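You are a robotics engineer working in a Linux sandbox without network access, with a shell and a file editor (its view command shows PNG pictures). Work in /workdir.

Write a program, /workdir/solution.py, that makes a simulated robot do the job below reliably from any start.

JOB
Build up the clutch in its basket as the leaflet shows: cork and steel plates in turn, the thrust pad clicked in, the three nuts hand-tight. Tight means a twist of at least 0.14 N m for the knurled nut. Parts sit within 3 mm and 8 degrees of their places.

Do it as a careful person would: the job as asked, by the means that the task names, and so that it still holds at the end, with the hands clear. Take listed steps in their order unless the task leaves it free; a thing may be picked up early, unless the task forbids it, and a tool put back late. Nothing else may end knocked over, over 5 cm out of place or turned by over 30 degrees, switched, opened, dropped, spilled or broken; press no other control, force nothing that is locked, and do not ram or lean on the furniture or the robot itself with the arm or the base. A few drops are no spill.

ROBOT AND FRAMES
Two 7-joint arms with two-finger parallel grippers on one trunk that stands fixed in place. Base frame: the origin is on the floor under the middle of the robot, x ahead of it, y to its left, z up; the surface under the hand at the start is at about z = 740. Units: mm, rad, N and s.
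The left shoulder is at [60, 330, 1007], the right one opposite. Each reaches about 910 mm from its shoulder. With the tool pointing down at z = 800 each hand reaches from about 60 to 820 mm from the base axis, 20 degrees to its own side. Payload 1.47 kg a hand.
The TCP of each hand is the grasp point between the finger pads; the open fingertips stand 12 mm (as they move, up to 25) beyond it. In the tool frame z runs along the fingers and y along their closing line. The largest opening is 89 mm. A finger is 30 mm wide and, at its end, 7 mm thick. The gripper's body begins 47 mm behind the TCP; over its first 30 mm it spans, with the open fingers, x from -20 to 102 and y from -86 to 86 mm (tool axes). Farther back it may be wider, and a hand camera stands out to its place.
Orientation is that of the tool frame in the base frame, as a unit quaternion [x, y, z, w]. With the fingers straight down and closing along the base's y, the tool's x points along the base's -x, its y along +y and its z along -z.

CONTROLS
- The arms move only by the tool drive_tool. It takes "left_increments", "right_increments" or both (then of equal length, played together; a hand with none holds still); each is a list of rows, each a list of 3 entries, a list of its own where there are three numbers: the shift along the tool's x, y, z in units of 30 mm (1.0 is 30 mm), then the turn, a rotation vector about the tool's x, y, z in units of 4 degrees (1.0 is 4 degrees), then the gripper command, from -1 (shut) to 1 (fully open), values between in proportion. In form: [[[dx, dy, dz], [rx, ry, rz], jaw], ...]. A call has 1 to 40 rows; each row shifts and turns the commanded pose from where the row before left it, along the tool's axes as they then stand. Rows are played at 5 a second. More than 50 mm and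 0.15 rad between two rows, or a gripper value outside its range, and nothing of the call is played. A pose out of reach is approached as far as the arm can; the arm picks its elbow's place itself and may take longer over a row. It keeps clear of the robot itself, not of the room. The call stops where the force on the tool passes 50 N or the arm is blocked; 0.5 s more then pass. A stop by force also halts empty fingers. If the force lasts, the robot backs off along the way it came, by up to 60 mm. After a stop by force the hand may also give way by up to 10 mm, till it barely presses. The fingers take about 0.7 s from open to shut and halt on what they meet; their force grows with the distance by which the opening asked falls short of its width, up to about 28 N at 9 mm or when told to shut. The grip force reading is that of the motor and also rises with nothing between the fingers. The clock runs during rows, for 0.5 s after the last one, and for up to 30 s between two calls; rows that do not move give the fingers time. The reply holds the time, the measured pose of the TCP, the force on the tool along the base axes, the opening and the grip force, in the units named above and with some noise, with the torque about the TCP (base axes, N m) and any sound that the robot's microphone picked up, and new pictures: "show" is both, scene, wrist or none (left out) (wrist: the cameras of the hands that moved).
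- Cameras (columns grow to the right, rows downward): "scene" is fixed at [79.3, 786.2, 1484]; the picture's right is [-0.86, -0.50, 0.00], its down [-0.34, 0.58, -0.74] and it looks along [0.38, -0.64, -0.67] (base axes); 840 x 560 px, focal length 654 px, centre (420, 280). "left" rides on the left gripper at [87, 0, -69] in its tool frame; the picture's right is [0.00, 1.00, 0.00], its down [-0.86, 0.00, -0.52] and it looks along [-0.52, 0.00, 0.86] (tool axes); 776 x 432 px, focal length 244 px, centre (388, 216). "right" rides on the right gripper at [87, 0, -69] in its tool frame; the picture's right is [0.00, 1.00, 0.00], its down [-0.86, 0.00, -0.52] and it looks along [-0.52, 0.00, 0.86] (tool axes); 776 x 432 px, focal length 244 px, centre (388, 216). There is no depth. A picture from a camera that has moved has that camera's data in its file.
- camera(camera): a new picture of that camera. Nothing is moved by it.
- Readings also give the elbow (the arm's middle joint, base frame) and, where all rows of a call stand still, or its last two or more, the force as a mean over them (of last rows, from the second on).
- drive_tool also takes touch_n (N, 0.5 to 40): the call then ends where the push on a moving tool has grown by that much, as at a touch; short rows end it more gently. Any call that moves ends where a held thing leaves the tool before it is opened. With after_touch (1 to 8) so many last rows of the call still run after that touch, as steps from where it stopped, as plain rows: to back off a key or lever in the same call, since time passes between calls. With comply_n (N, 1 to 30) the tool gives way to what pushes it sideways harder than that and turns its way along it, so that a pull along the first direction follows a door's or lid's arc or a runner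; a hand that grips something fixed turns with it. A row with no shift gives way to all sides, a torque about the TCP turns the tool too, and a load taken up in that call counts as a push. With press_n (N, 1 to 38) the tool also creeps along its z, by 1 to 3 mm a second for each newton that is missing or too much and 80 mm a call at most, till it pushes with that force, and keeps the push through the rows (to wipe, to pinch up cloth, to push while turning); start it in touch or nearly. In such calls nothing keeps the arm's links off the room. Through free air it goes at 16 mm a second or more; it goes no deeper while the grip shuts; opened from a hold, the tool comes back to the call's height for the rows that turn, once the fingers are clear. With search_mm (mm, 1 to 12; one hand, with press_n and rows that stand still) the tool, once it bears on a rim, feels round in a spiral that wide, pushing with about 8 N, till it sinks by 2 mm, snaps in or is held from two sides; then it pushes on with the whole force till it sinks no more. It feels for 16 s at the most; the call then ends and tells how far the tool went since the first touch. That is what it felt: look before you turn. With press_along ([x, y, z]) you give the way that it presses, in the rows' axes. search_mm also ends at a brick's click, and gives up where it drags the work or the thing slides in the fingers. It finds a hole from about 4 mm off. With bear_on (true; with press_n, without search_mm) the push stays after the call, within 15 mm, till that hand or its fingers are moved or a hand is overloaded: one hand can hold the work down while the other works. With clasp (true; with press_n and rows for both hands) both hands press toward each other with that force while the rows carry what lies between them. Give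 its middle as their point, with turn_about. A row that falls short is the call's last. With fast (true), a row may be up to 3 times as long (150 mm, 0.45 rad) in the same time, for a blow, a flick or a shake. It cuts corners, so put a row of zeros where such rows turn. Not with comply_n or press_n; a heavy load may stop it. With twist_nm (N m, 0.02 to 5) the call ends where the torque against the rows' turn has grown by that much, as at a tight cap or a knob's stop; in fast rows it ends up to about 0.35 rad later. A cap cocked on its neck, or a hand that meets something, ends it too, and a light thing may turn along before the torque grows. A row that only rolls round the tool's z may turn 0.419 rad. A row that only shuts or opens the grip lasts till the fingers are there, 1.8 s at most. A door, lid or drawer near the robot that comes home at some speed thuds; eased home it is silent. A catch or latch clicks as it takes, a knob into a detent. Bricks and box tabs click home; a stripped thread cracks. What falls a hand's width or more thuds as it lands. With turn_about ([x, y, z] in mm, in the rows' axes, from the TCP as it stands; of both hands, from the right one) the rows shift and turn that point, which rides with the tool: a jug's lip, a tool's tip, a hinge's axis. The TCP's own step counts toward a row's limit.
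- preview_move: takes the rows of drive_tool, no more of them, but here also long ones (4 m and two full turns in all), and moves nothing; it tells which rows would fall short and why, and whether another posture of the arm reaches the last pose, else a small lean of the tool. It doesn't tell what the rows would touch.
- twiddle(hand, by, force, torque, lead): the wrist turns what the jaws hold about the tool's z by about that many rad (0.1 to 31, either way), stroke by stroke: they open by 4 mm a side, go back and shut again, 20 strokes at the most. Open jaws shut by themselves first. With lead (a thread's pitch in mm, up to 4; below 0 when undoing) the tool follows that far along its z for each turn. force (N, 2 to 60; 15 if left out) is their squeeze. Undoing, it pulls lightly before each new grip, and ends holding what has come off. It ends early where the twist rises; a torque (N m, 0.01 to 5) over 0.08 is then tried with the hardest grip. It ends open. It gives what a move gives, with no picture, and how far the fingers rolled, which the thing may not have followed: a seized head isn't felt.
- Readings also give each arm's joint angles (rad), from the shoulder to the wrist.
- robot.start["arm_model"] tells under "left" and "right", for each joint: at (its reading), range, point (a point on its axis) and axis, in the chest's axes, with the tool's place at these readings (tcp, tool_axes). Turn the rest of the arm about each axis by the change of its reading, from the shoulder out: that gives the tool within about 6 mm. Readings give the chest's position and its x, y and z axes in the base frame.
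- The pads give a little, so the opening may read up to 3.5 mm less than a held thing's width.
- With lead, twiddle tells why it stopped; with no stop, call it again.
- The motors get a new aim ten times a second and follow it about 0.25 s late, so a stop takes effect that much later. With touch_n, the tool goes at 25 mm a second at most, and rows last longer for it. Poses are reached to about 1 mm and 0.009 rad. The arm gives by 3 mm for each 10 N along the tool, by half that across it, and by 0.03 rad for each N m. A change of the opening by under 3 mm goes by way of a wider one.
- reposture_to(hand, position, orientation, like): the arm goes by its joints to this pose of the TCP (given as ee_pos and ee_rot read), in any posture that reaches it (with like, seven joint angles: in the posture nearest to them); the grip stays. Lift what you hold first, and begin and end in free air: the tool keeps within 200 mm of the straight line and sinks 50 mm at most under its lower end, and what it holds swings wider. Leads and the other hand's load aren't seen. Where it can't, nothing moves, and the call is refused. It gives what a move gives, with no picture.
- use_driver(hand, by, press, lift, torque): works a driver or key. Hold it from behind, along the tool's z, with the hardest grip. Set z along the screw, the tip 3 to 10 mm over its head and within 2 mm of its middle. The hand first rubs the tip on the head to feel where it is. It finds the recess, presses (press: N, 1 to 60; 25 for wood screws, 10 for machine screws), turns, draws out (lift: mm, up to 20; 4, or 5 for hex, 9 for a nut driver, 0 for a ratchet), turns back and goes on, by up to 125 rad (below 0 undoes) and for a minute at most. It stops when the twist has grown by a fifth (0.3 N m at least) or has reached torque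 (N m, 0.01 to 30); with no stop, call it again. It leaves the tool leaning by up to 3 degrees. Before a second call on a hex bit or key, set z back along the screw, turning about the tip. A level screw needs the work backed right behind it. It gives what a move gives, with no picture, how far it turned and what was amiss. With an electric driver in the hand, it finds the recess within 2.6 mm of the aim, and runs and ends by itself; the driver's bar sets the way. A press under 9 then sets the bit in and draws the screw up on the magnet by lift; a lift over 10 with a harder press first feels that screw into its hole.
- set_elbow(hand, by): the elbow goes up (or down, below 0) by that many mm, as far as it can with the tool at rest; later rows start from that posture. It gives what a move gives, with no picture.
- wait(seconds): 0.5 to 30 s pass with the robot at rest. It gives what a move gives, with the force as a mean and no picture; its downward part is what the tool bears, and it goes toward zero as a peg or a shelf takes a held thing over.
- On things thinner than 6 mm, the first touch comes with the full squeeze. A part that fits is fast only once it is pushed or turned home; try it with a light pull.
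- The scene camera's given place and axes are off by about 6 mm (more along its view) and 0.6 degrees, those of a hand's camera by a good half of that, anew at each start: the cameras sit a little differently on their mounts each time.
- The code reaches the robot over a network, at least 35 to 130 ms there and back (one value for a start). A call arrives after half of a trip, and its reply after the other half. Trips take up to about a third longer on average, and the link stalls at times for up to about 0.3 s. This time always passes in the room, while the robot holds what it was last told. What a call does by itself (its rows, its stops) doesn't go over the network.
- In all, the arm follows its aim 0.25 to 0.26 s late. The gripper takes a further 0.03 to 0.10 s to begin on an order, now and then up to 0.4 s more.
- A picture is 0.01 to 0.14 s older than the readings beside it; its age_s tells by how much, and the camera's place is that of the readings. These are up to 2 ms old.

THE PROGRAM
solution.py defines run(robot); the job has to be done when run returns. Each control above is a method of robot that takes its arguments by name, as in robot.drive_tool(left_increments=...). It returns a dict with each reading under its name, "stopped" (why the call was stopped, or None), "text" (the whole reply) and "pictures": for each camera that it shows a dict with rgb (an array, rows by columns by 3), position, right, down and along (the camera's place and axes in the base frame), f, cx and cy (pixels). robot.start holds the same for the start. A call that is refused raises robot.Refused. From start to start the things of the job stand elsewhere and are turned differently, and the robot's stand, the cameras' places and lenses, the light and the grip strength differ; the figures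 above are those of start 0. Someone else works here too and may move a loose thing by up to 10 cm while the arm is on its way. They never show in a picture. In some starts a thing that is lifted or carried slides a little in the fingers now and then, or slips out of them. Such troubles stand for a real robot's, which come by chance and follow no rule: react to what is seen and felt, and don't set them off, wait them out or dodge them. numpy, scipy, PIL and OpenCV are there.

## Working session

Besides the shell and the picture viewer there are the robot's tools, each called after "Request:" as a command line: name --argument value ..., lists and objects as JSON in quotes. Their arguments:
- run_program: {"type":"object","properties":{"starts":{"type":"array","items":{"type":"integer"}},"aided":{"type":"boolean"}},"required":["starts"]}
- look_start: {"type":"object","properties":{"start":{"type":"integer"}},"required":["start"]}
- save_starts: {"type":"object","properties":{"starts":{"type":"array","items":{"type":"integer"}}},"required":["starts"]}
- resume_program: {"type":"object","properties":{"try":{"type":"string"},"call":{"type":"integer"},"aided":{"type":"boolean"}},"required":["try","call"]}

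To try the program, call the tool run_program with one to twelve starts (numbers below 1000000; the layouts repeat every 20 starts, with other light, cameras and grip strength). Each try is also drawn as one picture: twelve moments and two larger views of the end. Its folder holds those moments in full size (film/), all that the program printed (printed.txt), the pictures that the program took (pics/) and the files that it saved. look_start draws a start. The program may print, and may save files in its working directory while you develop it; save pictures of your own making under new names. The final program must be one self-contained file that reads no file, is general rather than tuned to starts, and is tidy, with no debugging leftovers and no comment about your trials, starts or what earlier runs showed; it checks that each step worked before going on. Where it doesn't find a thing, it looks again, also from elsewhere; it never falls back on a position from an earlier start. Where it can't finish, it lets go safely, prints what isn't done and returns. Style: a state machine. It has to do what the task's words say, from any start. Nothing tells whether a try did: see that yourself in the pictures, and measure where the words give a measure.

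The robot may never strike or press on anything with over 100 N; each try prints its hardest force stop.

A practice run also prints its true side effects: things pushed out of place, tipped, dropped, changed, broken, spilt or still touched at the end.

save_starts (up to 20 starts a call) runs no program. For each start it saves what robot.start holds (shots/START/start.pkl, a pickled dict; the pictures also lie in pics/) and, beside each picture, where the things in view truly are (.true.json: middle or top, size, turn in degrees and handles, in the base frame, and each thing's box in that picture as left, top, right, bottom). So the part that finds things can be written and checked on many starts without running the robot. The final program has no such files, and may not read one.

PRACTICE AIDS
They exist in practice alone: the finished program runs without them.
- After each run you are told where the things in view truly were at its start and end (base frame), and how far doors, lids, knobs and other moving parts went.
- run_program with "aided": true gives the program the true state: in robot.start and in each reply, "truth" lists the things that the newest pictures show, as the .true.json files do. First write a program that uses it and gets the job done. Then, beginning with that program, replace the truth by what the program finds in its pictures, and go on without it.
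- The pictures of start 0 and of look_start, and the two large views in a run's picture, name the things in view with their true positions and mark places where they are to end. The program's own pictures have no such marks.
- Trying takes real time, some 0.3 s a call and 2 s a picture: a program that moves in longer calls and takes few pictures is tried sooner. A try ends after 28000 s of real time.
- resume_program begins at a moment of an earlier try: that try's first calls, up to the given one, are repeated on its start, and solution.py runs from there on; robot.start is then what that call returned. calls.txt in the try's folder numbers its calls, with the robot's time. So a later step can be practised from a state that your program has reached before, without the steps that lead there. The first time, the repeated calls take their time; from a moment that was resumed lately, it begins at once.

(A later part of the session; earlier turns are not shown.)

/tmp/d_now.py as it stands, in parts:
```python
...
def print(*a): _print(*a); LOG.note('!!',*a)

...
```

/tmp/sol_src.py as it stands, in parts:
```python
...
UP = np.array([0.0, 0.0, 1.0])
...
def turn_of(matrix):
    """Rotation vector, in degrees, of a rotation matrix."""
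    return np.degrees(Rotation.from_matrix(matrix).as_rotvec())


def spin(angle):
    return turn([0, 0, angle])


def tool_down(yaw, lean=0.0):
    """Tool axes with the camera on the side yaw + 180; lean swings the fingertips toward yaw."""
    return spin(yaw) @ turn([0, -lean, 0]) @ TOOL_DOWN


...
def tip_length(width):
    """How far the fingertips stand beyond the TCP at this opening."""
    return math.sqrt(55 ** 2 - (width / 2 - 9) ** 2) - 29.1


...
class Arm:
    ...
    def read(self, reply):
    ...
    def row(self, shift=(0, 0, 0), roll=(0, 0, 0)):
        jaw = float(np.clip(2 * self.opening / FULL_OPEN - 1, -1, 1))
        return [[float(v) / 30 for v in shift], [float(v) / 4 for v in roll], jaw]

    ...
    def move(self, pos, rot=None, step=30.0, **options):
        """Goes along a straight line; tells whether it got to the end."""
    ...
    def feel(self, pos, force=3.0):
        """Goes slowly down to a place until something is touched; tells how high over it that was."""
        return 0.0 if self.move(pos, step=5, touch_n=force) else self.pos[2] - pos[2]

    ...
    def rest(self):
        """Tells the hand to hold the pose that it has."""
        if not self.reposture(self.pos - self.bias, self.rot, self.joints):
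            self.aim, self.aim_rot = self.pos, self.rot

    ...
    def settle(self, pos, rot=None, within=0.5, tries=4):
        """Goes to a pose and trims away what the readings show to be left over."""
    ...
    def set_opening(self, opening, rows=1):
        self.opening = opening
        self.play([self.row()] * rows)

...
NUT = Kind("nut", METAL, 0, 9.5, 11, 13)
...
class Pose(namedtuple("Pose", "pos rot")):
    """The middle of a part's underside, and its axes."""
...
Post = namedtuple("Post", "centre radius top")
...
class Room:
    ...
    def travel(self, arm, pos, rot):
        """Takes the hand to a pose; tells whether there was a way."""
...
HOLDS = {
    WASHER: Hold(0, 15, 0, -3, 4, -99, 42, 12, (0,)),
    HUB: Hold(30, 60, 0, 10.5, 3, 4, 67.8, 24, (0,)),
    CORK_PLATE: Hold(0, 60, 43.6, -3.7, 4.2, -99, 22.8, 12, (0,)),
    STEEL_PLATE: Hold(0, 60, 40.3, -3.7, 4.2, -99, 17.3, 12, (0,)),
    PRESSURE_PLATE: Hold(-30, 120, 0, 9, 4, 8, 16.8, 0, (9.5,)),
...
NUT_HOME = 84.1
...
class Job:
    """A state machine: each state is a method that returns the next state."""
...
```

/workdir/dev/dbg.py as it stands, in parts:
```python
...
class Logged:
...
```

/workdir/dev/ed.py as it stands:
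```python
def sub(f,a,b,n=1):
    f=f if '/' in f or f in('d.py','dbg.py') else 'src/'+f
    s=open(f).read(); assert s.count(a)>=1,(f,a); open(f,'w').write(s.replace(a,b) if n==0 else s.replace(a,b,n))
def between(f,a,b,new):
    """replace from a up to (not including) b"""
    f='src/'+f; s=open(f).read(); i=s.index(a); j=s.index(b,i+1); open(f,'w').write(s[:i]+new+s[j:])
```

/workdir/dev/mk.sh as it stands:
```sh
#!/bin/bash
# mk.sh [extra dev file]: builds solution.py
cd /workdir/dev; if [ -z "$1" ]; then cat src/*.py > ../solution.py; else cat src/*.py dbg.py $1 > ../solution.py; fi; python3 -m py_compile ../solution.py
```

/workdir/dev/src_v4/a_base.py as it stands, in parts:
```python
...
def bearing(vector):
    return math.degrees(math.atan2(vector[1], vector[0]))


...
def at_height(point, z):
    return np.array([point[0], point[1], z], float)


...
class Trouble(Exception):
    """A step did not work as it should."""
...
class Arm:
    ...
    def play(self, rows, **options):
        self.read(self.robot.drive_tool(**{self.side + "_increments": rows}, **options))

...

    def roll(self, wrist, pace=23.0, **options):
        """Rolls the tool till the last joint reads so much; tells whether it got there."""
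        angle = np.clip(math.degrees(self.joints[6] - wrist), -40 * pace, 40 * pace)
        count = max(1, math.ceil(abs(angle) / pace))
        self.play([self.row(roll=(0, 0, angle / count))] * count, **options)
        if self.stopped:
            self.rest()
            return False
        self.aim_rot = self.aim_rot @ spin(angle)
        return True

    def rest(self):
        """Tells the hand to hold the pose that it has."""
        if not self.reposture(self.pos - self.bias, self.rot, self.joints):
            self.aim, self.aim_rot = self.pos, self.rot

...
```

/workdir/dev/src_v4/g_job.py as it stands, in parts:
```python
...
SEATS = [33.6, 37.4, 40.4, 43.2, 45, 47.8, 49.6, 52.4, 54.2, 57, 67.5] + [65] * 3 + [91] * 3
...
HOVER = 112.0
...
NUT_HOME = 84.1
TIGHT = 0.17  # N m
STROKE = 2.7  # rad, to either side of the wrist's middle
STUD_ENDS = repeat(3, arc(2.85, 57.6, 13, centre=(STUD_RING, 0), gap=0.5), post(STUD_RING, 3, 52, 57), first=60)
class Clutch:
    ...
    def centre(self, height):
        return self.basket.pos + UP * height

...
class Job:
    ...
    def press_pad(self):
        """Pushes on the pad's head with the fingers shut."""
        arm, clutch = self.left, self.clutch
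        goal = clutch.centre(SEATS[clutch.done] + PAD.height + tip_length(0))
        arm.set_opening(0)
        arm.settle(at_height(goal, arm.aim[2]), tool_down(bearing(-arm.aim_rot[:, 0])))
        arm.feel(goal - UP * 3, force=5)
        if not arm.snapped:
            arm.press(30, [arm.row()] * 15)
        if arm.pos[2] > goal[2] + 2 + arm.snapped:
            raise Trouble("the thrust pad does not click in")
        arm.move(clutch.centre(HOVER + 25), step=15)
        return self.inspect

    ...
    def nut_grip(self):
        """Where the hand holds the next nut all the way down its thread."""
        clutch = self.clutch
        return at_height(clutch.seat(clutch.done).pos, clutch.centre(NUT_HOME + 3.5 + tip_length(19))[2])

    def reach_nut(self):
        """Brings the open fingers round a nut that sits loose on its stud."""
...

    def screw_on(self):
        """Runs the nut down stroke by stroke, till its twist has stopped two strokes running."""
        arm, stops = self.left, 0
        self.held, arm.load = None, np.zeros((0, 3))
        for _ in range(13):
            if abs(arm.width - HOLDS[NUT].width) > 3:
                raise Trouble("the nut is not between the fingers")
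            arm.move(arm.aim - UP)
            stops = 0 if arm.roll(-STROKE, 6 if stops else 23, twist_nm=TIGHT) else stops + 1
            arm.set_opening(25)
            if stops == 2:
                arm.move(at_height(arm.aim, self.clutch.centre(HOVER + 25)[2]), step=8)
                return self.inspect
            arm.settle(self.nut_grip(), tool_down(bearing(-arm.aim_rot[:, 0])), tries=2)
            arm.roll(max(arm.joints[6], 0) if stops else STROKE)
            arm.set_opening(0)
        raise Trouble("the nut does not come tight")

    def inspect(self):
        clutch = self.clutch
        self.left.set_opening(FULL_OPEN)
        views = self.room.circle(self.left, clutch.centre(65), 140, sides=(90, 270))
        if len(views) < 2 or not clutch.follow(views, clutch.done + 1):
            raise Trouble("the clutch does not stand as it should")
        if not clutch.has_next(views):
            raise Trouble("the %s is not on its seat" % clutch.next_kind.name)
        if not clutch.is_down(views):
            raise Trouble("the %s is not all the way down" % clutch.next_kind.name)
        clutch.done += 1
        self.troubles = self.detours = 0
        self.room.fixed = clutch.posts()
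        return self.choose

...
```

```bash
cd /workdir/dev; cat > xt.py <<'E'

TMAX=4000
def run(robot):
    robot=Logged(robot); job=Job(robot); arm=job.left; room=job.room; room.wall=-580
    room.fixed=[Post(np.array([500,70,752.]),60,818),Post(np.array([500,70,752.]),31,849)]
    arm.bias=np.array([-0.2,0.36,0.8]); x,y=500.5,91
    def yaw():
        T=robot.camera(camera='left')['truth']
        t=[t['yaw'] for t in T if 'nut' in t['name'] and math.hypot(t['centre'][0]-x,t['centre'][1]-y)<5]
        return t+[t['yaw'] for t in T if 'hub' in t['name']]
    def roll(pace,n,tw=None,look=True):
        r0=arm.rot
        o=robot.drive_tool(left_increments=[arm.row(roll=(0,0,pace))]*n,**({'twist_nm':tw} if tw else {})); arm.read(o); arm.aim_rot=arm.rot if arm.stopped else arm.aim_rot@spin(pace*n)
        if arm.stopped: arm.aim=arm.pos
        print(' deg/s',pace*5,'x',n,'limit',tw,'rolled %.1f'%turn_of(r0.T@arm.rot)[2],(o['stopped'] or 'NO STOP')[:17],o['left_ft_torque'][2],'w',arm.width,yaw() if look else '',re.findall('heard.*',o['text']))
    goal=np.array([x,y,752.3+NUT_HOME+3.5+tip_length(19)])
    arm.set_opening(27)
    assert room.travel(arm,goal+UP*30,tool_down(180))
    roll(0.5,20,0.03,False); roll(0.5,20,0.06,False); roll(-20,1,None,False)
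    arm.feel(goal); arm.settle(goal); arm.set_opening(0,rows=2); print('start',yaw())
    print('ramp'); roll(-6,10)
    for tw in (0.04,0.07,0.10,0.12,0.14,0.17,0.20): roll(1,40,tw)
    for k in range(2):
        print('own finish'); roll(-12,8+k)
        roll(23,8,0.17); arm.rest(); arm.set_opening(25); print('  open',yaw()); arm.settle(goal,tool_down(180+7*k),tries=2); arm.set_opening(0)
        roll(6,20,0.17); arm.rest(); arm.set_opening(25); print('  open',yaw()); arm.settle(goal,tool_down(180+7*k),tries=2); arm.set_opening(0)
        if k==0: roll(2,20,0.2); roll(1,20,0.2)
        else: roll(4,10); roll(4,10); roll(1,20,0.17)
    arm.set_opening(25); arm.move(goal+UP*30,step=8); print(yaw())
E
./mk.sh xt.py
```

```text
(no output)
```

Request:
resume_program --try "030_start213" --call 1315 --aided true

```text
start 213: the program ran to its end; ended at 1981 s after 80 calls; force stops 0; side effects: none; picture: runs/034_start213/film.png
truly, at the start (base frame, mm): clutch basket middle [500.0, 70.0, 784.0], turned -90.0 degrees; thrust washer middle [558.0, 170.0, 762.0], turned -90.0 degrees; clutch hub middle [348.0, 70.0, 781.0], turned -70.0 degrees; cork plate middle [365.0, 260.0, 761.0], turned -60.0 degrees; steel plate middle [365.0, -120.0, 761.0], turned -78.0 degrees; cork plate middle [515.0, 260.0, 761.0], turned -63.0 degrees; steel plate middle [515.0, -120.0, 761.0], turned -107.0 degrees; cork plate middle [365.0, 400.0, 761.0], turned -57.0 degrees; steel plate middle [515.0, -260.0, 761.0], turned -40.0 degrees; cork plate middle [515.0, 400.0, 761.0], turned -61.0 degrees; pressure plate middle [365.0, -260.0, 769.0], turned -75.0 degrees; clutch spring middle [255.0, 88.0, 750.0], turned -174.0 degrees; clutch spring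 middle [403.0, -40.0, 762.0], turned 2.0 degrees; clutch spring middle [265.0, 207.0, 750.0], turned -152.0 degrees; thrust pad middle [260.0, -142.0, 747.0], turned -100.0 degrees; knurled nut middle [273.0, -217.0, 745.0], turned 76.0 degrees
truly, at the end (base frame, mm): clutch basket middle [500.0, 70.0, 784.0], turned -90.0 degrees; clutch hub middle [500.0, 70.0, 819.0], turned -91.0 degrees; cork plate middle [500.0, 70.0, 794.0], turned -151.0 degrees; cork plate middle [500.0, 70.0, 803.0], turned 149.0 degrees; cork plate middle [500.0, 70.0, 799.0], turned 149.0 degrees; cork plate middle [500.0, 70.0, 807.0], turned 149.0 degrees; pressure plate middle [501.0, 70.0, 818.0], turned 30.0 degrees; clutch spring middle [500.0, 90.0, 827.0], turned -29.0 degrees; clutch spring middle [482.0, 60.0, 827.0], turned 121.0 degrees; clutch spring middle [519.0, 59.0, 827.0], turned -75.0 degrees; thrust pad middle [501.0, 70.0, 827.0], turned -113.0 degrees; knurled nut middle [501.0, 91.0, 842.0], turned -71.0 degrees; knurled nut middle [361.0, -202.0, 757.0], turned -47.0 degrees; knurled nut middle [482.0, 60.0, 842.0], turned 72.0 degrees; clutch parts board middle [440.0, 70.0, 750.0], turned -90.0 degrees; clutch leaflet middle [743.0, -12.0, 873.0], turned -93.0 degrees
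 deg/s 2.5 x 20 limit 0.03 rolled 9.9 NO STOP -0.01 w 26.5  []
 deg/s 2.5 x 20 limit 0.06 rolled 9.9 NO STOP -0.03 w 26.5  []
 deg/s -100 x 1 limit None rolled -20.2 NO STOP 0.01 w 26.5  []
start [-53.0, -90.0]
ramp
 deg/s -30 x 10 limit None rolled -60.1 NO STOP -0.02 w 18.8 [7.0, -90.0] []
 deg/s 5 x 40 limit 0.04 rolled 19.1 stopped in row 21 -0.02 w 18.8 [-11.0, -91.0] []
 deg/s 5 x 40 limit 0.07 rolled 19.0 stopped in row 20 -0.03 w 18.8 [-28.0, -91.0] []
 deg/s 5 x 40 limit 0.1 rolled 13.8 stopped in row 15 0.0 w 18.7 [-40.0, -91.0] []
 deg/s 5 x 40 limit 0.12 rolled 7.5 stopped in row 9  -0.01 w 18.7 [-46.0, -91.0] []
 deg/s 5 x 40 limit 0.14 rolled 4.9 stopped in row 7  -0.04 w 18.7 [-50.0, -90.0] []
 deg/s 5 x 40 limit 0.17 rolled 6.9 stopped in row 8  -0.02 w 18.7 [-56.0, -91.0] []
 deg/s 5 x 40 limit 0.2 rolled 6.9 stopped in row 9  -0.02 w 18.7 [-61.0, -91.0] []
own finish
 deg/s -60 x 8 limit None rolled -96.3 NO STOP -0.02 w 18.7 [30.0, -90.0] []
 deg/s 115 x 8 limit 0.17 rolled 94.7 stopped in row 5  -0.06 w 18.7 [-63.0, -90.0] []
  open [-63.0, -90.0]
 deg/s 30 x 20 limit 0.17 rolled 19.6 stopped in row 5  -0.08 w 18.4 [-63.0, -90.0] []
  open [-63.0, -90.0]
 deg/s 10 x 20 limit 0.2 rolled 22.7 stopped in row 13 -0.03 w 18.2 [-66.0, -91.0] []
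 deg/s 5 x 20 limit 0.2 rolled 0.6 stopped in row 3  -0.03 w 18.2 [-66.0, -91.0] []
own finish
 deg/s -60 x 9 limit None rolled -108.2 NO STOP -0.03 w 18.5 [36.0, -90.0] []
 deg/s 115 x 8 limit 0.17 rolled 105.8 stopped in row 6  -0.07 w 18.3 [-67.0, -90.0] []
  open [-67.0, -90.0]
 deg/s 30 x 20 limit 0.17 rolled 5.5 stopped in row 3  -0.04 w 18.8 [-67.0, -90.0] []
  open [-67.0, -90.0]
 deg/s 20 x 10 limit None rolled 39.7 NO STOP 0.13 w 18.8 [-69.0, -91.0] []
 deg/s 20 x 10 limit None rolled 40.2 NO STOP 0.09 w 18.8 [-70.0, -91.0] []
 deg/s 5 x 20 limit 0.17 rolled 17.7 stopped in row 19 0.02 w 18.8 [-71.0, -91.0] []
[-71.0, -91.0]
```

```bash
cd /workdir/runs; python3 - <<'E'
import glob,re,collections
for f in sorted(glob.glob('02[2-4]*/log.txt')):
    seq=[];cur='';tw=set()
    for l in open(f):
        if l.startswith('# == screw_on') and cur: seq.append(cur); cur=''
        m=re.search(r'left: (\d+),twist_nm: ([\d.]+)',l)
        if m:
            tw.add(m[2]); s=re.search(r'stopped in row (\d+)',l); slow=int(m[1])>15
            cur+=('S' if slow else 'F')+s[1]+' ' if s else (':' if slow else '.')
    if cur: seq.append(cur)
    if seq: print(f[:13],tw,' | '.join(seq)[:200])
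E
grep -l "crack" */log.txt | head
```

```text
022_start46/l {'0.2'} .......F10 S6  | .......F10 S11  | .......F12 S4 
023_start101/ {'0.2'} .......F9 S6  | .......F10 S3  | .......F11 S2 
023_start103/ {'0.2'} .......F13 S2  | .......F12 S5  | .......F13 S2 
023_start106/ {'0.2'} .......F11 S3  | .......F12 S8  | .......F12 :F6 S12 
023_start108/ {'0.2'} ..........F8 S4  | .........F3 :.F4  | F3 S7  | ........F3 S11 
023_start112/ {'0.2'} ........F4 S12  | .......F13 S4  | .............
023_start113/ {'0.2'} .......F12 S6  | ............. | ............. | ............. | ............. | ............. | ............. | ............. | .......
023_start114/ {'0.2'} .......F9 S3  | .......F11 S3  | .......F13 S2 
023_start117/ {'0.2'} .......F12 S9  | ........F4 S12  | .........F8 :F3 S11 
024_start140/ {'0.17'} .......F12 S3  | .......F12 S7 
024_start144/ {'0.17'} .......F12 S3  | .......F11 S4  | .......F12 S3 
```

```bash
cd /workdir/dev; cat > e.py <<'E'
from ed import *
sub('g_job.py','''TIGHT = 0.17  # N m
''','''SEATED = 0.14  # N m: the twist that ends a nut's quick way down
TIGHT = (0.22, 0.18, 0.155)  # N m: the twist that it is then given, and lesser ones for fingers that slip
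''')
between('g_job.py','''    def screw_on(self):''','''    def inspect(self):''','''    def stroke(self, pace, twist):
        """Turns the nut on and lets go of it; tells whether this twist stopped the hand."""
        arm = self.left
        if abs(arm.width - HOLDS[NUT].width) > 3:
            raise Trouble("the nut is not between the fingers")
        arm.move(arm.aim - UP)
        stopped = not arm.roll(-STROKE, pace, twist_nm=twist)
        reason = arm.halt
        arm.set_opening(25)
        return stopped and "torque" in reason

    def grip_again(self, wrist):
        arm = self.left
        arm.settle(self.nut_grip(), tool_down(bearing(-arm.aim_rot[:, 0])), tries=2)
        arm.roll(wrist)
        arm.set_opening(0)

    def screw_on(self):
        """Runs the nut down stroke by stroke, till its twist rises."""
        self.held, self.left.load = None, np.zeros((0, 3))
        for _ in range(11):
            if self.stroke(23, SEATED):
                return self.tighten
            self.grip_again(STROKE)
        raise Trouble("the nut does not run down its thread")

    def tighten(self):
        """Gives the last twist slowly, since a hand that is stopped at speed springs back."""
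        arm, clutch = self.left, self.clutch
        for twist in TIGHT:
            self.grip_again(max(arm.joints[6], 0))
            if self.stroke(1.5, twist):
                print("Nut %d holds %g N m." % (clutch.count(NUT) + 1, twist))
                arm.move(at_height(arm.aim, clutch.centre(HOVER + 25)[2]), step=8)
                return self.inspect
        raise Trouble("the nut does not come tight")

''')
sub('g_job.py','''        stopped = not arm.roll(-STROKE, pace, twist_nm=twist)
        reason = arm.halt
        arm.set_opening(25)
        return stopped and "torque" in reason
''','''        stop = arm.roll(-STROKE, pace, twist_nm=twist)
        arm.set_opening(25)
        return "torque grew" in stop
''')
between('a_base.py','''    def roll(self''','''    def rest(self''','''    def roll(self, wrist, pace=23.0, **options):
        """Rolls the tool till the last joint reads so much, for 40 rows at the most; tells what stopped it."""
        angle = np.clip(math.degrees(self.joints[6] - wrist), -40 * pace, 40 * pace)
        count = min(max(1, math.ceil(abs(angle) / pace)), 40)
        self.play([self.row(roll=(0, 0, angle / count))] * count, **options)
        stop = self.stopped or ""
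        if stop:
            self.rest()
        else:
            self.aim_rot = self.aim_rot @ spin(angle)
        return stop

''')
sub('g_job.py','''            raise Trouble("the thrust pad does not click in")
''','''            raise Trouble("the thrust pad does not click in")
        print("The thrust pad has clicked in." if arm.snapped else "The thrust pad is down, but no click was heard.")
''')
E
python3 e.py; grep -n "\.roll(" src/*.py; grep -c "heard:.*snap" ../runs/02[1-4]*/log.txt | grep -v ":0" | wc -l; for f in ../runs/02[1-5]*/log.txt; do if grep -q "== press_pad" $f && ! grep -q "heard:.*snap" $f; then echo nosnap $f; fi; done; grep -c "press_n: 30" ../runs/02[1-5]*/log.txt | grep -v ":0"
cat > xt.py <<'E'

TMAX=4000
def run(robot):
    robot=Logged(robot); job=Job(robot); arm=job.left; room=job.room; room.wall=-580
    room.fixed=[Post(np.array([500,70,752.]),60,818),Post(np.array([500,70,752.]),31,849)]
    arm.bias=np.array([-0.2,0.36,0.8]); x,y=500.5,91
    c=job.clutch; c.basket=Pose(np.array([500.3,70,752.3]),spin(30)); c.hub=Pose(c.centre(SEATS[1]),spin(29.6)); c.done=14
    def yaw():
        T=robot.camera(camera='left')['truth']
        t=[t['yaw'] for t in T if 'nut' in t['name'] and math.hypot(t['centre'][0]-x,t['centre'][1]-y)<5]
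        return t+[t['yaw'] for t in T if 'hub' in t['name']]
    global TIGHT
    print(job.nut_grip())
    for k,(back,T) in enumerate(((130,TIGHT),(137,TIGHT),(200,TIGHT),(124,(0.5,0.18)),(110,(0.155,)))):
        TIGHT=T
        s=job.reach_nut(); print(s.__name__,'start',yaw())
        arm.roll(arm.joints[6]+math.radians(back),12); print(' loosened',yaw())
        s=job.screw_on(); print(' seated',yaw()); s=s(); print(' end',yaw(),s.__name__)
E
./mk.sh xt.py
```

```text
src/g_job.py:527:        stop = arm.roll(-STROKE, pace, twist_nm=twist)
src/g_job.py:534:        arm.roll(wrist)
16
```

```bash
cd /workdir/dev; ls; cat xt.py; cat src/g_job.py
```

```text
c1.py
cal0.npy
cal1.py
d.py
dbg.py
dm.sh
dv.py
e.py
ed.py
final_v4.py
lg.sh
lint.py
m1.py
m2.py
m3.py
mk.sh
mont.py
mounts.pkl
q.py
s1.py
s2.py
s3.py
show.py
src
src_old
src_v1
src_v2
src_v3
src_v4
t.py
t2.py
t3.py
t4.py
t5.py
w1.py
w2.py
w3.py
w4.py
x1.py
x2.py
x3.py
x4.py
x5.py
x6.py
xb.py
xc.py
xe.py
xlib.py
xt.py
xvis.py

TMAX=4000
def run(robot):
    robot=Logged(robot); job=Job(robot); arm=job.left; room=job.room; room.wall=-580
    room.fixed=[Post(np.array([500,70,752.]),60,818),Post(np.array([500,70,752.]),31,849)]
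    arm.bias=np.array([-0.2,0.36,0.8]); x,y=500.5,91
    c=job.clutch; c.basket=Pose(np.array([500.3,70,752.3]),spin(30)); c.hub=Pose(c.centre(SEATS[1]),spin(29.6)); c.done=14
    def yaw():
        T=robot.camera(camera='left')['truth']
        t=[t['yaw'] for t in T if 'nut' in t['name'] and math.hypot(t['centre'][0]-x,t['centre'][1]-y)<5]
        return t+[t['yaw'] for t in T if 'hub' in t['name']]
    global TIGHT
    print(job.nut_grip())
    for k,(back,T) in enumerate(((130,TIGHT),(137,TIGHT),(200,TIGHT),(124,(0.5,0.18)),(110,(0.155,)))):
        TIGHT=T
        s=job.reach_nut(); print(s.__name__,'start',yaw())
        arm.roll(arm.joints[6]+math.radians(back),12); print(' loosened',yaw())
        s=job.screw_on(); print(' seated',yaw()); s=s(); print(' end',yaw(),s.__name__)


# ---------------------------------------------------------------- the clutch

STEPS = [WASHER, HUB] + [CORK_PLATE, STEEL_PLATE] * 3 + [CORK_PLATE, PRESSURE_PLATE, PAD] + [SPRING] * 3 + [NUT] * 3
# heights over the board: of each step's seat, of the tight spots on the way there, and of the approach
SEATS = [33.6, 37.4, 40.4, 43.2, 45, 47.8, 49.6, 52.4, 54.2, 57, 67.5] + [65] * 3 + [91] * 3
GATES = {WASHER: (50,), HUB: (67, 58), PRESSURE_PLATE: (98, 85), PAD: (79.5,), SPRING: (98,), NUT: (98,)}
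HOVER = 112.0
OVER_RIM = 65.2
NUT_HOME = 84.1
SEATED = 0.14  # N m: the twist that ends a nut's quick way down
TIGHT = (0.22, 0.18, 0.155)  # N m: the twist that it is then given, and lesser ones for fingers that slip
STROKE = 2.7  # rad, to either side of the wrist's middle
STUD_ENDS = repeat(3, arc(2.85, 57.6, 13, centre=(STUD_RING, 0), gap=0.5), post(STUD_RING, 3, 52, 57), first=60)


class Clutch:
    """The assembly so far: how many steps are done, and how the basket and the hub stand."""

    def __init__(self):
        self.done = 0
        self.basket = self.hub = None

    @property
    def next_kind(self):
        return STEPS[self.done]

    def count(self, kind):
        return STEPS[:self.done].count(kind)

    def centre(self, height):
        return self.basket.pos + UP * height

    def stud(self, index):
        return self.hub.point(heading(60 + 120 * index) * STUD_RING)

    def posts(self):
        """The assembly as the hands pass it by."""
        return [Post(self.basket.pos, 60, self.centre(66)[2])] + [
            Post(self.basket.pos, 31, self.centre(97)[2])] * (self.done > 0)

    def inner_posts(self):
        """What stands in the fingers' way within the assembly, the place of the next part left out."""
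        posts = []
        for index in range(3 * self.count(HUB)):
            if self.next_kind not in (SPRING, NUT) or index != self.count(self.next_kind):
                posts.append(Post(self.stud(index), 9.5 if index < self.count(NUT) else 4, self.centre(96)[2]))
                posts += [Post(self.stud(index), 7, self.centre(85)[2])] * (index < self.count(SPRING))
        return posts + [Post(self.basket.pos, 8.4, self.centre(82.5)[2])] * self.count(PAD)

    def seat(self, step):
        """The pose in which a step's part fits."""
        kind, place = STEPS[step], self.centre(SEATS[step])
        if kind in (SPRING, NUT):
            place = at_height(self.stud(STEPS[:step].count(kind)), place[2])
        return Pose(place, (self.hub if kind in (STEEL_PLATE, PRESSURE_PLATE) else self.basket).rot)

    def seats(self):
        """All poses in which the next part fits."""
        kind, seat = self.next_kind, self.seat(self.done)
        period = 10 if kind in SMALL + (WASHER,) else MODELS[kind].period
        return [Pose(seat.pos, spin(seat.yaw + angle)) for angle in range(0, 360, period)]

    def shows(self, views, step):
        """Tells whether the colour of a step's part shows on its seat."""
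        points = face_points(STEPS[step], self.seat(step))
        return np.any([view.colours_at(points) == STEPS[step].colour for view in views], axis=0).mean() > 0.4

    def has_next(self, views):
        """Tells whether the next part is in; a metal part is known by hiding the coloured one beneath."""
        if self.next_kind.colour != METAL:
            return self.shows(views, self.done)
        return not self.shows(views, self.done - (3 if self.next_kind is NUT else 1))

    def is_down(self, views):
        """Tells whether a washer lies down on the floor, and a nut on its spring."""
        seat = self.seat(self.done)
        if self.next_kind is WASHER:
            washer, _ = fit(views, MODELS[WASHER].edges, seat, (6, 3, 2, 1.5), tipping=True)
            return washer.pos[2] < seat.pos[2] + 1.5 or washer.tilt < 3.5
        if self.next_kind is NUT:
            nut = scan(views, NUT_FACE, seat, [(0, 0, z) for z in np.arange(-9, 5, 0.5)])
            return fit(views, NUT_FACE, nut, (2, 1.5))[0].pos[2] < self.centre(NUT_HOME + 2)[2]
        return True

    def follow(self, views, done):
        """Measures the basket and the hub anew; tells whether they were found near where they were."""
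        shifted = scan(views, MODELS[BASKET].outline, self.basket, itertools.product(range(-8, 9), repeat=2))
        starts = (self.basket, scan(views, RIM, shifted, spins(-9, 9.1)))
        basket, share = max((fit(views, RIM, start, (2, 1.5)) for start in starts), key=lambda pair: pair[1])
        if share < 0.45:
            return False
        self.basket = Pose(at_height(basket.pos, self.basket.pos[2]), basket.rot)
        if HUB not in STEPS[:done]:
            return True
        edges = STUD_ENDS if PRESSURE_PLATE in STEPS[:done] else np.vstack([DRUM, STUDS])
        guess = Pose(self.centre(SEATS[1]), (self.hub or self.basket).rot)
        hub, share = fit(views, edges, scan(views, edges, guess, spins(-12, 12.1, 1)), (2, 1.5))
        if share < 0.3 or np.linalg.norm(hub.pos - guess.pos) > 3:
            return False
        self.hub = hub
        return True


# ---------------------------------------------------------------- the job

PATIENCE = 8  # troubles borne within one step
DETOURS = 14  # times that a part may be put down within one step


class Job:
    """A state machine: each state is a method that returns the next state."""

    def __init__(self, robot):
        self.robot = robot
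        self.left, self.right = Arm(robot, "left"), Arm(robot, "right")
        self.room, self.clutch = Room(self.right.chain.rightmost(self.right.joints) - 20), Clutch()
        self.arm = self.left
        self.part = self.pose = self.held = self.grip = self.goal = self.seat_index = None
        self.views, self.stands, self.blocked = [], [], []
        self.troubles = self.detours = 0

    def run(self):
        state = self.overview
        while state:
            try:
                state = state()
            except (Trouble, self.robot.Refused) as trouble:
                print("Trouble:", trouble)
                self.troubles += 1
                state = (self.recover if self.troubles <= PATIENCE
                         else self.give_up if self.troubles <= PATIENCE + 3 else None)
        missing = [kind.name for kind in STEPS[self.clutch.done:]]
        print("Not fitted: " + ", ".join(missing) if missing else "The clutch is built up.")

    def use(self, arm):
        """Gives the table to one arm."""
        if arm is not self.arm:
            self.room.park(self.arm)
        self.arm = arm

    def arm_for(self, pos, other=False):
        """The arm that reaches a place best, or the other one if that is asked for and reaches it too."""
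        left, right = (apart(pos, arm.chain.shoulder) for arm in (self.left, self.right))
        is_left = (left < 680 and pos[1] > -165) or left < right
        return self.left if is_left != (other and max(left, right) < 740) else self.right

    # ------------------------------------------------------------ getting to know the table

    def overview(self):
        view = self.right.look()
        self.right.cast = colour_cast([view])
        self.room.find_wall([view])
        self.room.tuck_in(self.right)
        self.room.park(self.right)
        place = np.array([380.0 + 20 * self.troubles, 100.0, 1050.0])
        if not self.room.travel(self.left, place, tool_down(0)):
            raise Trouble("the left hand cannot get over the table")
        view = self.left.look()
        self.left.cast = colour_cast([view])
        self.room.chart([view])
        return self.survey

    def survey(self):
        room, clutch, self.views = self.room, self.clutch, []
        shift, stops = (0, 0, -60, 60)[self.troubles % 4], 3 + (self.troubles > 1)
        for arm, lines in ((self.left, (0, 200, 380)), (self.right, (-190, -390))):
            self.use(arm)
            arm.set_opening(FULL_OPEN)
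            self.views += sweep(room, arm, room.board.pos[1] + shift + np.array(lines), stops)
        room.chart(self.views)
        for view, (centre, radius, top) in itertools.product(self.views, room.fixed):
            view.paint(view.colours, centre + np.vstack([arc(radius, z, 0)[:, :3] for z in (20, top - centre[2])]),
                       HIDDEN)
        wanted = [BASKET] * (clutch.basket is None) + STEPS[clutch.done:]
        known, room.parts = room.parts, find_parts(room, self.views, wanted, 0.4 if self.troubles < 2 else 0.25)
        for part, old in itertools.product(room.parts, known):
            if part.kind is old.kind and apart(part.pos, old.pos) < 30:
                part.top = old.top
        return self.calibrate if clutch.basket is None else self.choose

    def calibrate(self):
        plates = [part for part in self.room.parts if part.kind is STEEL_PLATE]
        plates.sort(key=lambda part: max(apart(part.pos, arm.chain.shoulder) for arm in (self.left, self.right)))
        for arm in (self.right, self.left):
            if not arm.mount.any():
                self.use(arm)
                if not any(calibrate(self.room, arm, plate) for plate in plates):
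                    raise Trouble("the %s camera could not be calibrated" % arm.side)
        for view in self.views:
            view.remount(view.arm.mount)
        self.room.chart(self.views)
        return self.find_basket

    def find_basket(self):
        part = next((part for part in self.room.parts if part.kind is BASKET), None)
        if part is None:
            raise Trouble("the basket is not in sight")
        self.use(self.left)
        part.pos = at_height(part.pos, self.room.board_top)
        views = self.room.circle(self.left, part.pos + UP * 55, 145)
        basket, share = measure_large(views, BASKET, part.pos) if len(views) > 1 else (None, 0)
        if share < 0.5:
            self.room.note_failure(part, absent=True)
            raise Trouble("the basket could not be measured")
        if key_contrast(views, basket) < 0:
            basket = basket.moved((0, 0, 0, 60))
        self.room.parts.remove(part)
        self.room.table = basket.pos[2] - BOARD_HEIGHT
        self.clutch.basket, self.troubles = basket, 0
        self.room.fixed = self.clutch.posts()
        return self.choose

    # ------------------------------------------------------------ taking a part

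    def choose(self):
        if self.clutch.done == len(STEPS):
            return self.withdraw
        parts = [part for part in self.room.parts if part.kind is self.clutch.next_kind]
        if not parts:
            raise Trouble("no %s is in sight" % self.clutch.next_kind.name)
        self.part = min(parts, key=lambda part: (self.room.doubt(part) + 0.12 * (part.score < 0.85),
                                                 apart(part.pos, self.left.chain.shoulder)))
        return self.examine

    def fail_part(self, why, absent=False):
        self.room.note_failure(self.part, absent)
        raise Trouble("the %s %s" % (self.part.kind.name, why))

    def examine(self):
        part, kind, tries = self.part, self.part.kind, len(self.room.failures_at(self.part))
        self.use(self.arm_for(part.pos, other=tries % 3 == 2))
        self.arm.set_opening(FULL_OPEN)
        middle, self.pose, self.blocked = part.pos + UP * kind.height / 2, None, []
        stand = (135, 0.7) if kind in SMALL else (145, 0.36)
        self.views = self.room.circle(self.arm, middle, *stand, sides=(30, 120, 240, 330) if tries else (60, 180, 300))
        if len(self.views) > 1 and kind in SMALL:
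            self.pose = measure_small(self.views, kind, middle, np.array([self.room.table, self.room.board_top]))
        elif len(self.views) > 1:
            pose, share = measure_large(self.views, kind, part.pos)
            drop = pose.pos[2] - self.room.ground(pose.pos)
            self.pose = pose.moved((0, 0, -drop * (abs(drop) < 2.5))) if share > 0.45 else None
        if self.pose is None:
            self.fail_part("is not where it was seen", absent=True)
        if part.sided and kind is NUT and self.pose.axis @ part.top < 0:
            self.pose = self.pose.reversed(kind.height)
        part.pos, part.score = self.pose.point(UP * kind.height / 2) - UP * kind.height / 2, 1.0
        return self.approach

    def was_blocked(self, rot):
        """Tells whether the hand, turned about like this, has met something since the part was examined."""
        return any(np.linalg.norm(turn_of(other.T @ rot)) < 25 for other in self.blocked)

    def approach(self):
        arm, kind = self.arm, self.part.kind
        for grip in find_grips(self.room, self.views, self.part, self.pose):
            if self.was_blocked(grip.rot) or arm.chain.reach(grip.pos, grip.rot) is None:
                continue
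            if any(self.room.travel(arm, grip.pos + UP * rise, grip.rot) for rise in (30, 50, 75, 100)):
                face = face_points(kind, self.pose)
                before = min(doubtful(self.room, [view], face) for view in self.views)
                slack = 0.35 * (1 + len(self.room.failures_at(self.part)))
                if doubtful(self.room, [arm.look()], face) < before - slack:
                    self.fail_part("has been moved")
                self.grip = grip
                return self.grasp
        self.fail_part("offers no grip within reach")

    def grasp(self):
        arm, grip, kind, above = self.arm, self.grip, self.part.kind, self.arm.aim
        arm.set_opening(grip.width + PLAY)
        near = grip.pos + UP * min(above[2] - grip.pos[2], 8 if kind in THIN else 16)
        if arm.feel(near) < 1.5:
            arm.settle(near, within=1.2)
            arm.feel(grip.pos)
< truncated lines 347-361 >
...:
            arm.feel(grip.pos)
            self.let_go(above[2])
            self.fail_part("did not stay in the fingers")
        arm.load = outline_points(kind, self.held)
        self.room.parts.remove(self.part)
        level = self.pose.pos[2] if self.pose.tilt < 4 else self.room.ground(self.part.pos)
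        self.stands.append(Part(kind, at_height(self.part.pos, level)))
        arm.move(at_height(above, max(above[2], grip.pos[2] + 40)), step=15)
        self.check_hold()
        return self.carry if grip.ready and arm is self.left else self.set_down

    def holding(self):
        return self.held is not None and -4.5 < self.arm.width - self.grip.width < 2.5

    def check_hold(self):
        if not self.holding():
            raise Trouble("the %s has slipped out of the fingers" % self.part.kind.name)

    def let_go(self, rise):
        arm = self.arm
        arm.set_opening(self.grip.width + 7, rows=3)
        self.held, arm.load = None, np.zeros((0, 3))
        arm.move(arm.aim + UP * 6, step=3)
        arm.move(at_height(arm.aim, max(rise, arm.aim[2])), step=15)

    # ------------------------------------------------------------ putting it where it can be taken well

    def free_spots(self):
        """Places where the held part can lie: the stands that parts were taken from, the handiest first."""
        room, kind, spots = self.room, self.part.kind, []
        for stand in self.stands:
            raised = stand.kind not in SMALL and 5 < stand.pos[2] - room.board_top < 11
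            if kind in SMALL and raised and stand.kind is not WASHER:
                spots.append(at_height(stand.pos, room.board_top))
            elif stand.kind is kind or (raised and stand.kind.outer == kind.outer):
                spots.append(stand.pos)
        spots = [spot for spot in spots if gap_to(room.posts(), spot[None]) > kind.outer + 8]
        return sorted(spots, key=lambda spot: (
            kind in THIN and spot[2] < room.board_top + 5, self.arm_for(spot) is not self.left,
            kind in SMALL and room.off_board(spot) > -40, abs(apart(spot, self.left.chain.shoulder) - 520)))

    def set_down(self):
        arm, room, kind, held = self.arm, self.room, self.part.kind, self.held
        middle = held.point(UP * kind.height / 2)
        if kind in SMALL:
            ways = set_downs(self.part, held, self.grip.width)[::2]
            turns = [(tool_down(yaw, lean), height) for _, lean, height in ways for yaw in range(0, 360, 15)]
        else:
            turns = [(spin(yaw) @ held.rot.T, -(held.rot.T @ held.pos)[2]) for yaw in range(0, 360, 15)]
            turns.sort(key=lambda pair: abs(pair[0][1, 1]))
        spots = self.free_spots()
        for group, (rot, height) in itertools.product((spots[:4], spots[4:]), turns):
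            for spot in group:
                pos = at_height(spot - rot @ middle, spot[2] + height)
                points = arm.shape() @ rot.T + pos
                if min(gap_to(room.posts(), points), room.off_leaflet(points)) < 8:
                    continue
                if arm.chain.reach(pos, rot) is not None and room.travel(arm, pos + UP * 30, rot):
                    self.part.pos, self.goal = spot, pos
                    return self.put
        raise Trouble("there is no place to put the %s down" % kind.name)

    def put(self):
        self.check_hold()
        self.arm.feel(self.goal - UP * 5, force=2)
        if self.part.sided:
            self.part.top = self.arm.rot @ self.held.axis
        self.let_go(self.goal[2] + 45)
        self.room.parts.append(self.part)
        self.detours += 1
        if self.arm_for(self.part.pos) is not self.left:
            self.room.note_failure(self.part)
        return self.choose if self.detours < DETOURS and self.troubles <= PATIENCE else self.withdraw

    # ------------------------------------------------------------ fitting it

    def tool_for(self, seat):
        """The tool's pose that puts the held part on a seat, or as near over it as the fingers can go."""
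        rot = seat.rot @ self.held.rot.T
        pos = seat.pos - rot @ self.held.pos
        floor = self.clutch.centre(OVER_RIM if self.part.kind in RINGS else SEATS[0])[2]
        return at_height(pos, max(pos[2], floor - (hand_shape(self.grip.width) @ rot[2]).min())), rot

    def carry(self):
        arm, clutch, kind, options = self.left, self.clutch, self.part.kind, []
        fingers = np.vstack([hand_shape(self.grip.width), hand_shape(self.grip.width + 4)])
        for index, seat in enumerate(clutch.seats()):
            pos, rot = self.tool_for(seat)
            joints = arm.chain.reach(pos, rot)
            if joints is not None:
                points = fingers @ rot.T + pos
                gap = min(gap_to(clutch.inner_posts(), points), self.room.off_leaflet(points) - 10, 4)
                options.append((0.3 * abs(joints[6]) - gap + 2 * self.was_blocked(rot), index, pos, rot))
        for _, self.seat_index, pos, rot in sorted(options, key=lambda option: option[0]):
            above = at_height(pos, clutch.centre(HOVER)[2] - (rot @ self.held.pos)[2])
            if self.room.travel(arm, above, rot):
                return self.sight_in
        raise Trouble("the %s cannot be brought over the basket" % kind.name)

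    def sight_in(self):
        arm, kind = self.left, self.part.kind
        self.check_hold()
        view = arm.look()
        if kind in SMALL:
            return self.lower
        guess = self.held.beyond(view.tool_pos, view.tool_rot)
        pose, share = measure_held(view, kind, guess)
        if share < 0.45:
            return self.set_down
        self.held = pose.within(view.tool_pos, view.tool_rot)
        arm.load = outline_points(kind, self.held)
        if pose.tilt > 10:
            return self.set_down
        return self.lower

    def lower(self):
        arm, clutch, kind = self.left, self.clutch, self.part.kind
        self.goal, rot = self.tool_for(clutch.seats()[self.seat_index])
        arm.settle(at_height(self.goal, arm.aim[2]), rot, within=1.5)
        bottom = (rot @ self.held.pos)[2]
        for level in [clutch.centre(gate)[2] - bottom for gate in GATES.get(kind, ())] or [self.goal[2]]:
            if arm.feel(at_height(self.goal, level)) > 1.5:
                break
            arm.settle(at_height(self.goal, level), within=0.8 if kind is CORK_PLATE else 0.5)
        self.check_hold()
        if kind not in RINGS:
            return self.click_in if kind is PAD else self.seat
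        if arm.pos[2] > self.goal[2] + 4:
            raise Trouble("the %s does not reach the basket" % kind.name)
        self.let_go(clutch.centre(HOVER + 25)[2])
        return self.tamp

    def seat(self):
        arm, clutch, kind, goal = self.left, self.clutch, self.part.kind, self.goal
        for way in (lambda: arm.feel(goal - UP * 2.5, force=4),
                    lambda: arm.feel(goal - UP * 2.5, force=6),
                    lambda: arm.press(10, [arm.row()] * 2, search_mm=3),
                    lambda: arm.wiggle(8, clutch.seat(clutch.done).pos, 6, 1)):
            way()
            self.check_hold()
            if arm.pos[2] < goal[2] + 1.5:
                break
        else:
            self.blocked.append(arm.aim_rot)
            raise Trouble("the %s stays %.0f mm over its seat" % (kind.name, arm.pos[2] - goal[2]))
        if kind is NUT:
            return self.try_thread
        if kind is HUB:
            clutch.hub = Pose(clutch.centre(SEATS[1]), spin(self.held.beyond(arm.pos, arm.rot).yaw))
        self.let_go(clutch.centre(HOVER + 25)[2])
        return self.inspect if kind is SPRING else self.tamp

    def tamp(self):
        """Presses a plate home with both fingertips, turning it to and fro if it hangs."""
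        arm, clutch, kind = self.left, self.clutch, self.clutch.next_kind
        arm.opening = 28 if kind is WASHER else 72
        face = max(HOLDS[kind].flange, kind.height * (kind in THIN))
        goal = clutch.centre(SEATS[clutch.done] + face + tip_length(arm.opening))
        arm.settle(at_height(goal, arm.aim[2]), tool_down(bearing(-arm.aim_rot[:, 0])), within=1.2)
        arm.feel(goal - UP * 2, force=4)
        for angle in (4, 12, 32, None):
            if arm.pos[2] < goal[2] + 1.5:
                break
            if angle is None:
                raise Trouble("the %s stays %.0f mm over its seat" % (kind.name, arm.pos[2] - goal[2]))
            arm.move(arm.aim + UP * 2)
            arm.settle(at_height(goal, arm.aim[2]), tries=2)
            arm.feel(goal - UP * 2)
            arm.wiggle(5, goal, angle, 1.2)
        arm.move(clutch.centre(HOVER + 25), step=15)
        return self.inspect

    def click_in(self):
        arm = self.left
        arm.snapped = False
        arm.press(25, [arm.row()] * 2, search_mm=3)
        self.check_hold()
        if not arm.snapped and arm.pos[2] > self.goal[2] + 3:
            raise Trouble("the thrust pad does not find its hole")
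        self.let_go(self.clutch.centre(HOVER + 25)[2])
        return self.press_pad

    def press_pad(self):
        """Pushes on the pad's head with the fingers shut."""
        arm, clutch = self.left, self.clutch
        goal = clutch.centre(SEATS[clutch.done] + PAD.height + tip_length(0))
        arm.set_opening(0)
        arm.settle(at_height(goal, arm.aim[2]), tool_down(bearing(-arm.aim_rot[:, 0])))
        arm.feel(goal - UP * 3, force=5)
        if not arm.snapped:
            arm.press(30, [arm.row()] * 15)
        if arm.pos[2] > goal[2] + 2 + arm.snapped:
            raise Trouble("the thrust pad does not click in")
        print("The thrust pad has clicked in." if arm.snapped else "The thrust pad is down, but no click was heard.")
        arm.move(clutch.centre(HOVER + 25), step=15)
        return self.inspect

    def try_thread(self):
        """The thread takes a nut one way up only; the other way it slides on down, and has to be turned over."""
        arm = self.left
        arm.feel(self.goal - UP * 6, force=3)
        self.check_hold()
        if arm.pos[2] > self.goal[2] - 3.5:
            return self.screw_on
        self.held, self.part.top = self.held.reversed(NUT.height), -UP
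        self.grip = self.grip._replace(ready=False)
        arm.move(at_height(arm.aim, self.goal[2] + 25), step=5)
        return self.set_down

    def nut_grip(self):
        """Where the hand holds the next nut all the way down its thread."""
        clutch = self.clutch
        return at_height(clutch.seat(clutch.done).pos, clutch.centre(NUT_HOME + 3.5 + tip_length(19))[2])

    def reach_nut(self):
        """Brings the open fingers round a nut that sits loose on its stud."""
        arm, goal = self.left, self.nut_grip()
        arm.set_opening(27)
        if not any(self.room.travel(arm, goal + UP * 30, tool_down(yaw)) for yaw in (180, 90, 270, 0)):
            raise Trouble("the nut cannot be reached")
        arm.settle(goal + UP * 18)
        if arm.feel(goal) > 2:
            raise Trouble("the fingers do not get round the nut")
        arm.set_opening(0)
        if abs(arm.width - HOLDS[NUT].width) < 3:
            return self.screw_on
        self.rise()
        return self.survey

    def stroke(self, pace, twist):
        """Turns the nut on and lets go of it; tells whether this twist stopped the hand."""
        arm = self.left
        if abs(arm.width - HOLDS[NUT].width) > 3:
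            raise Trouble("the nut is not between the fingers")
        arm.move(arm.aim - UP)
        stop = arm.roll(-STROKE, pace, twist_nm=twist)
        arm.set_opening(25)
        return "torque grew" in stop

    def grip_again(self, wrist):
        arm = self.left
        arm.settle(self.nut_grip(), tool_down(bearing(-arm.aim_rot[:, 0])), tries=2)
        arm.roll(wrist)
        arm.set_opening(0)

    def screw_on(self):
        """Runs the nut down stroke by stroke, till its twist rises."""
        self.held, self.left.load = None, np.zeros((0, 3))
        for _ in range(11):
            if self.stroke(23, SEATED):
                return self.tighten
            self.grip_again(STROKE)
        raise Trouble("the nut does not run down its thread")

    def tighten(self):
        """Gives the last twist slowly, since a hand that is stopped at speed springs back."""
        arm, clutch = self.left, self.clutch
        for twist in TIGHT:
            self.grip_again(max(arm.joints[6], 0))
            if self.stroke(1.5, twist):
                print("Nut %d holds %g N m." % (clutch.count(NUT) + 1, twist))
                arm.move(at_height(arm.aim, clutch.centre(HOVER + 25)[2]), step=8)
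                return self.inspect
        raise Trouble("the nut does not come tight")

    def inspect(self):
        clutch = self.clutch
        self.left.set_opening(FULL_OPEN)
        views = self.room.circle(self.left, clutch.centre(65), 140, sides=(90, 270))
        if len(views) < 2 or not clutch.follow(views, clutch.done + 1):
            raise Trouble("the clutch does not stand as it should")
        if not clutch.has_next(views):
            raise Trouble("the %s is not on its seat" % clutch.next_kind.name)
        if not clutch.is_down(views):
            raise Trouble("the %s is not all the way down" % clutch.next_kind.name)
        clutch.done += 1
        self.troubles = self.detours = 0
        self.room.fixed = clutch.posts()
        return self.choose

    # ------------------------------------------------------------ when something has gone wrong

    def rise(self):
        arm = self.arm
        arm.rest()
        if not self.holding():
            arm.set_opening(max(arm.opening, arm.width + 7))
            self.held, arm.load = None, np.zeros((0, 3))
        arm.move(at_height(arm.aim, max(arm.aim[2], self.room.board_top + HOVER + 30)), step=15)

    def recover(self):
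        self.rise()
        if self.holding():
            return self.carry if self.troubles % 2 and self.grip.ready and self.arm is self.left else self.set_down
        if self.clutch.done == len(STEPS):
            return self.withdraw
        if self.clutch.basket is None:
            return self.survey if self.room.board_size.any() else self.overview
        near = self.arm is self.left and apart(self.left.pos, self.clutch.basket.pos) < 110
        return self.search_clutch if near or self.troubles % 3 == 0 else self.survey

    def search_clutch(self):
        clutch, kind = self.clutch, self.clutch.next_kind
        self.use(self.left)
        self.left.set_opening(FULL_OPEN)
        self.views = self.room.circle(self.left, clutch.centre(65), 140)
        if len(self.views) > 1 and clutch.has_next(self.views):
            return {PAD: self.press_pad, SPRING: self.inspect, NUT: self.reach_nut}.get(kind, self.tamp)
        return self.survey

    def give_up(self):
        self.rise()
        return self.set_down if self.holding() else self.withdraw

    def withdraw(self):
        self.room.park(self.arm)


def run(robot):
    Job(robot).run()
```

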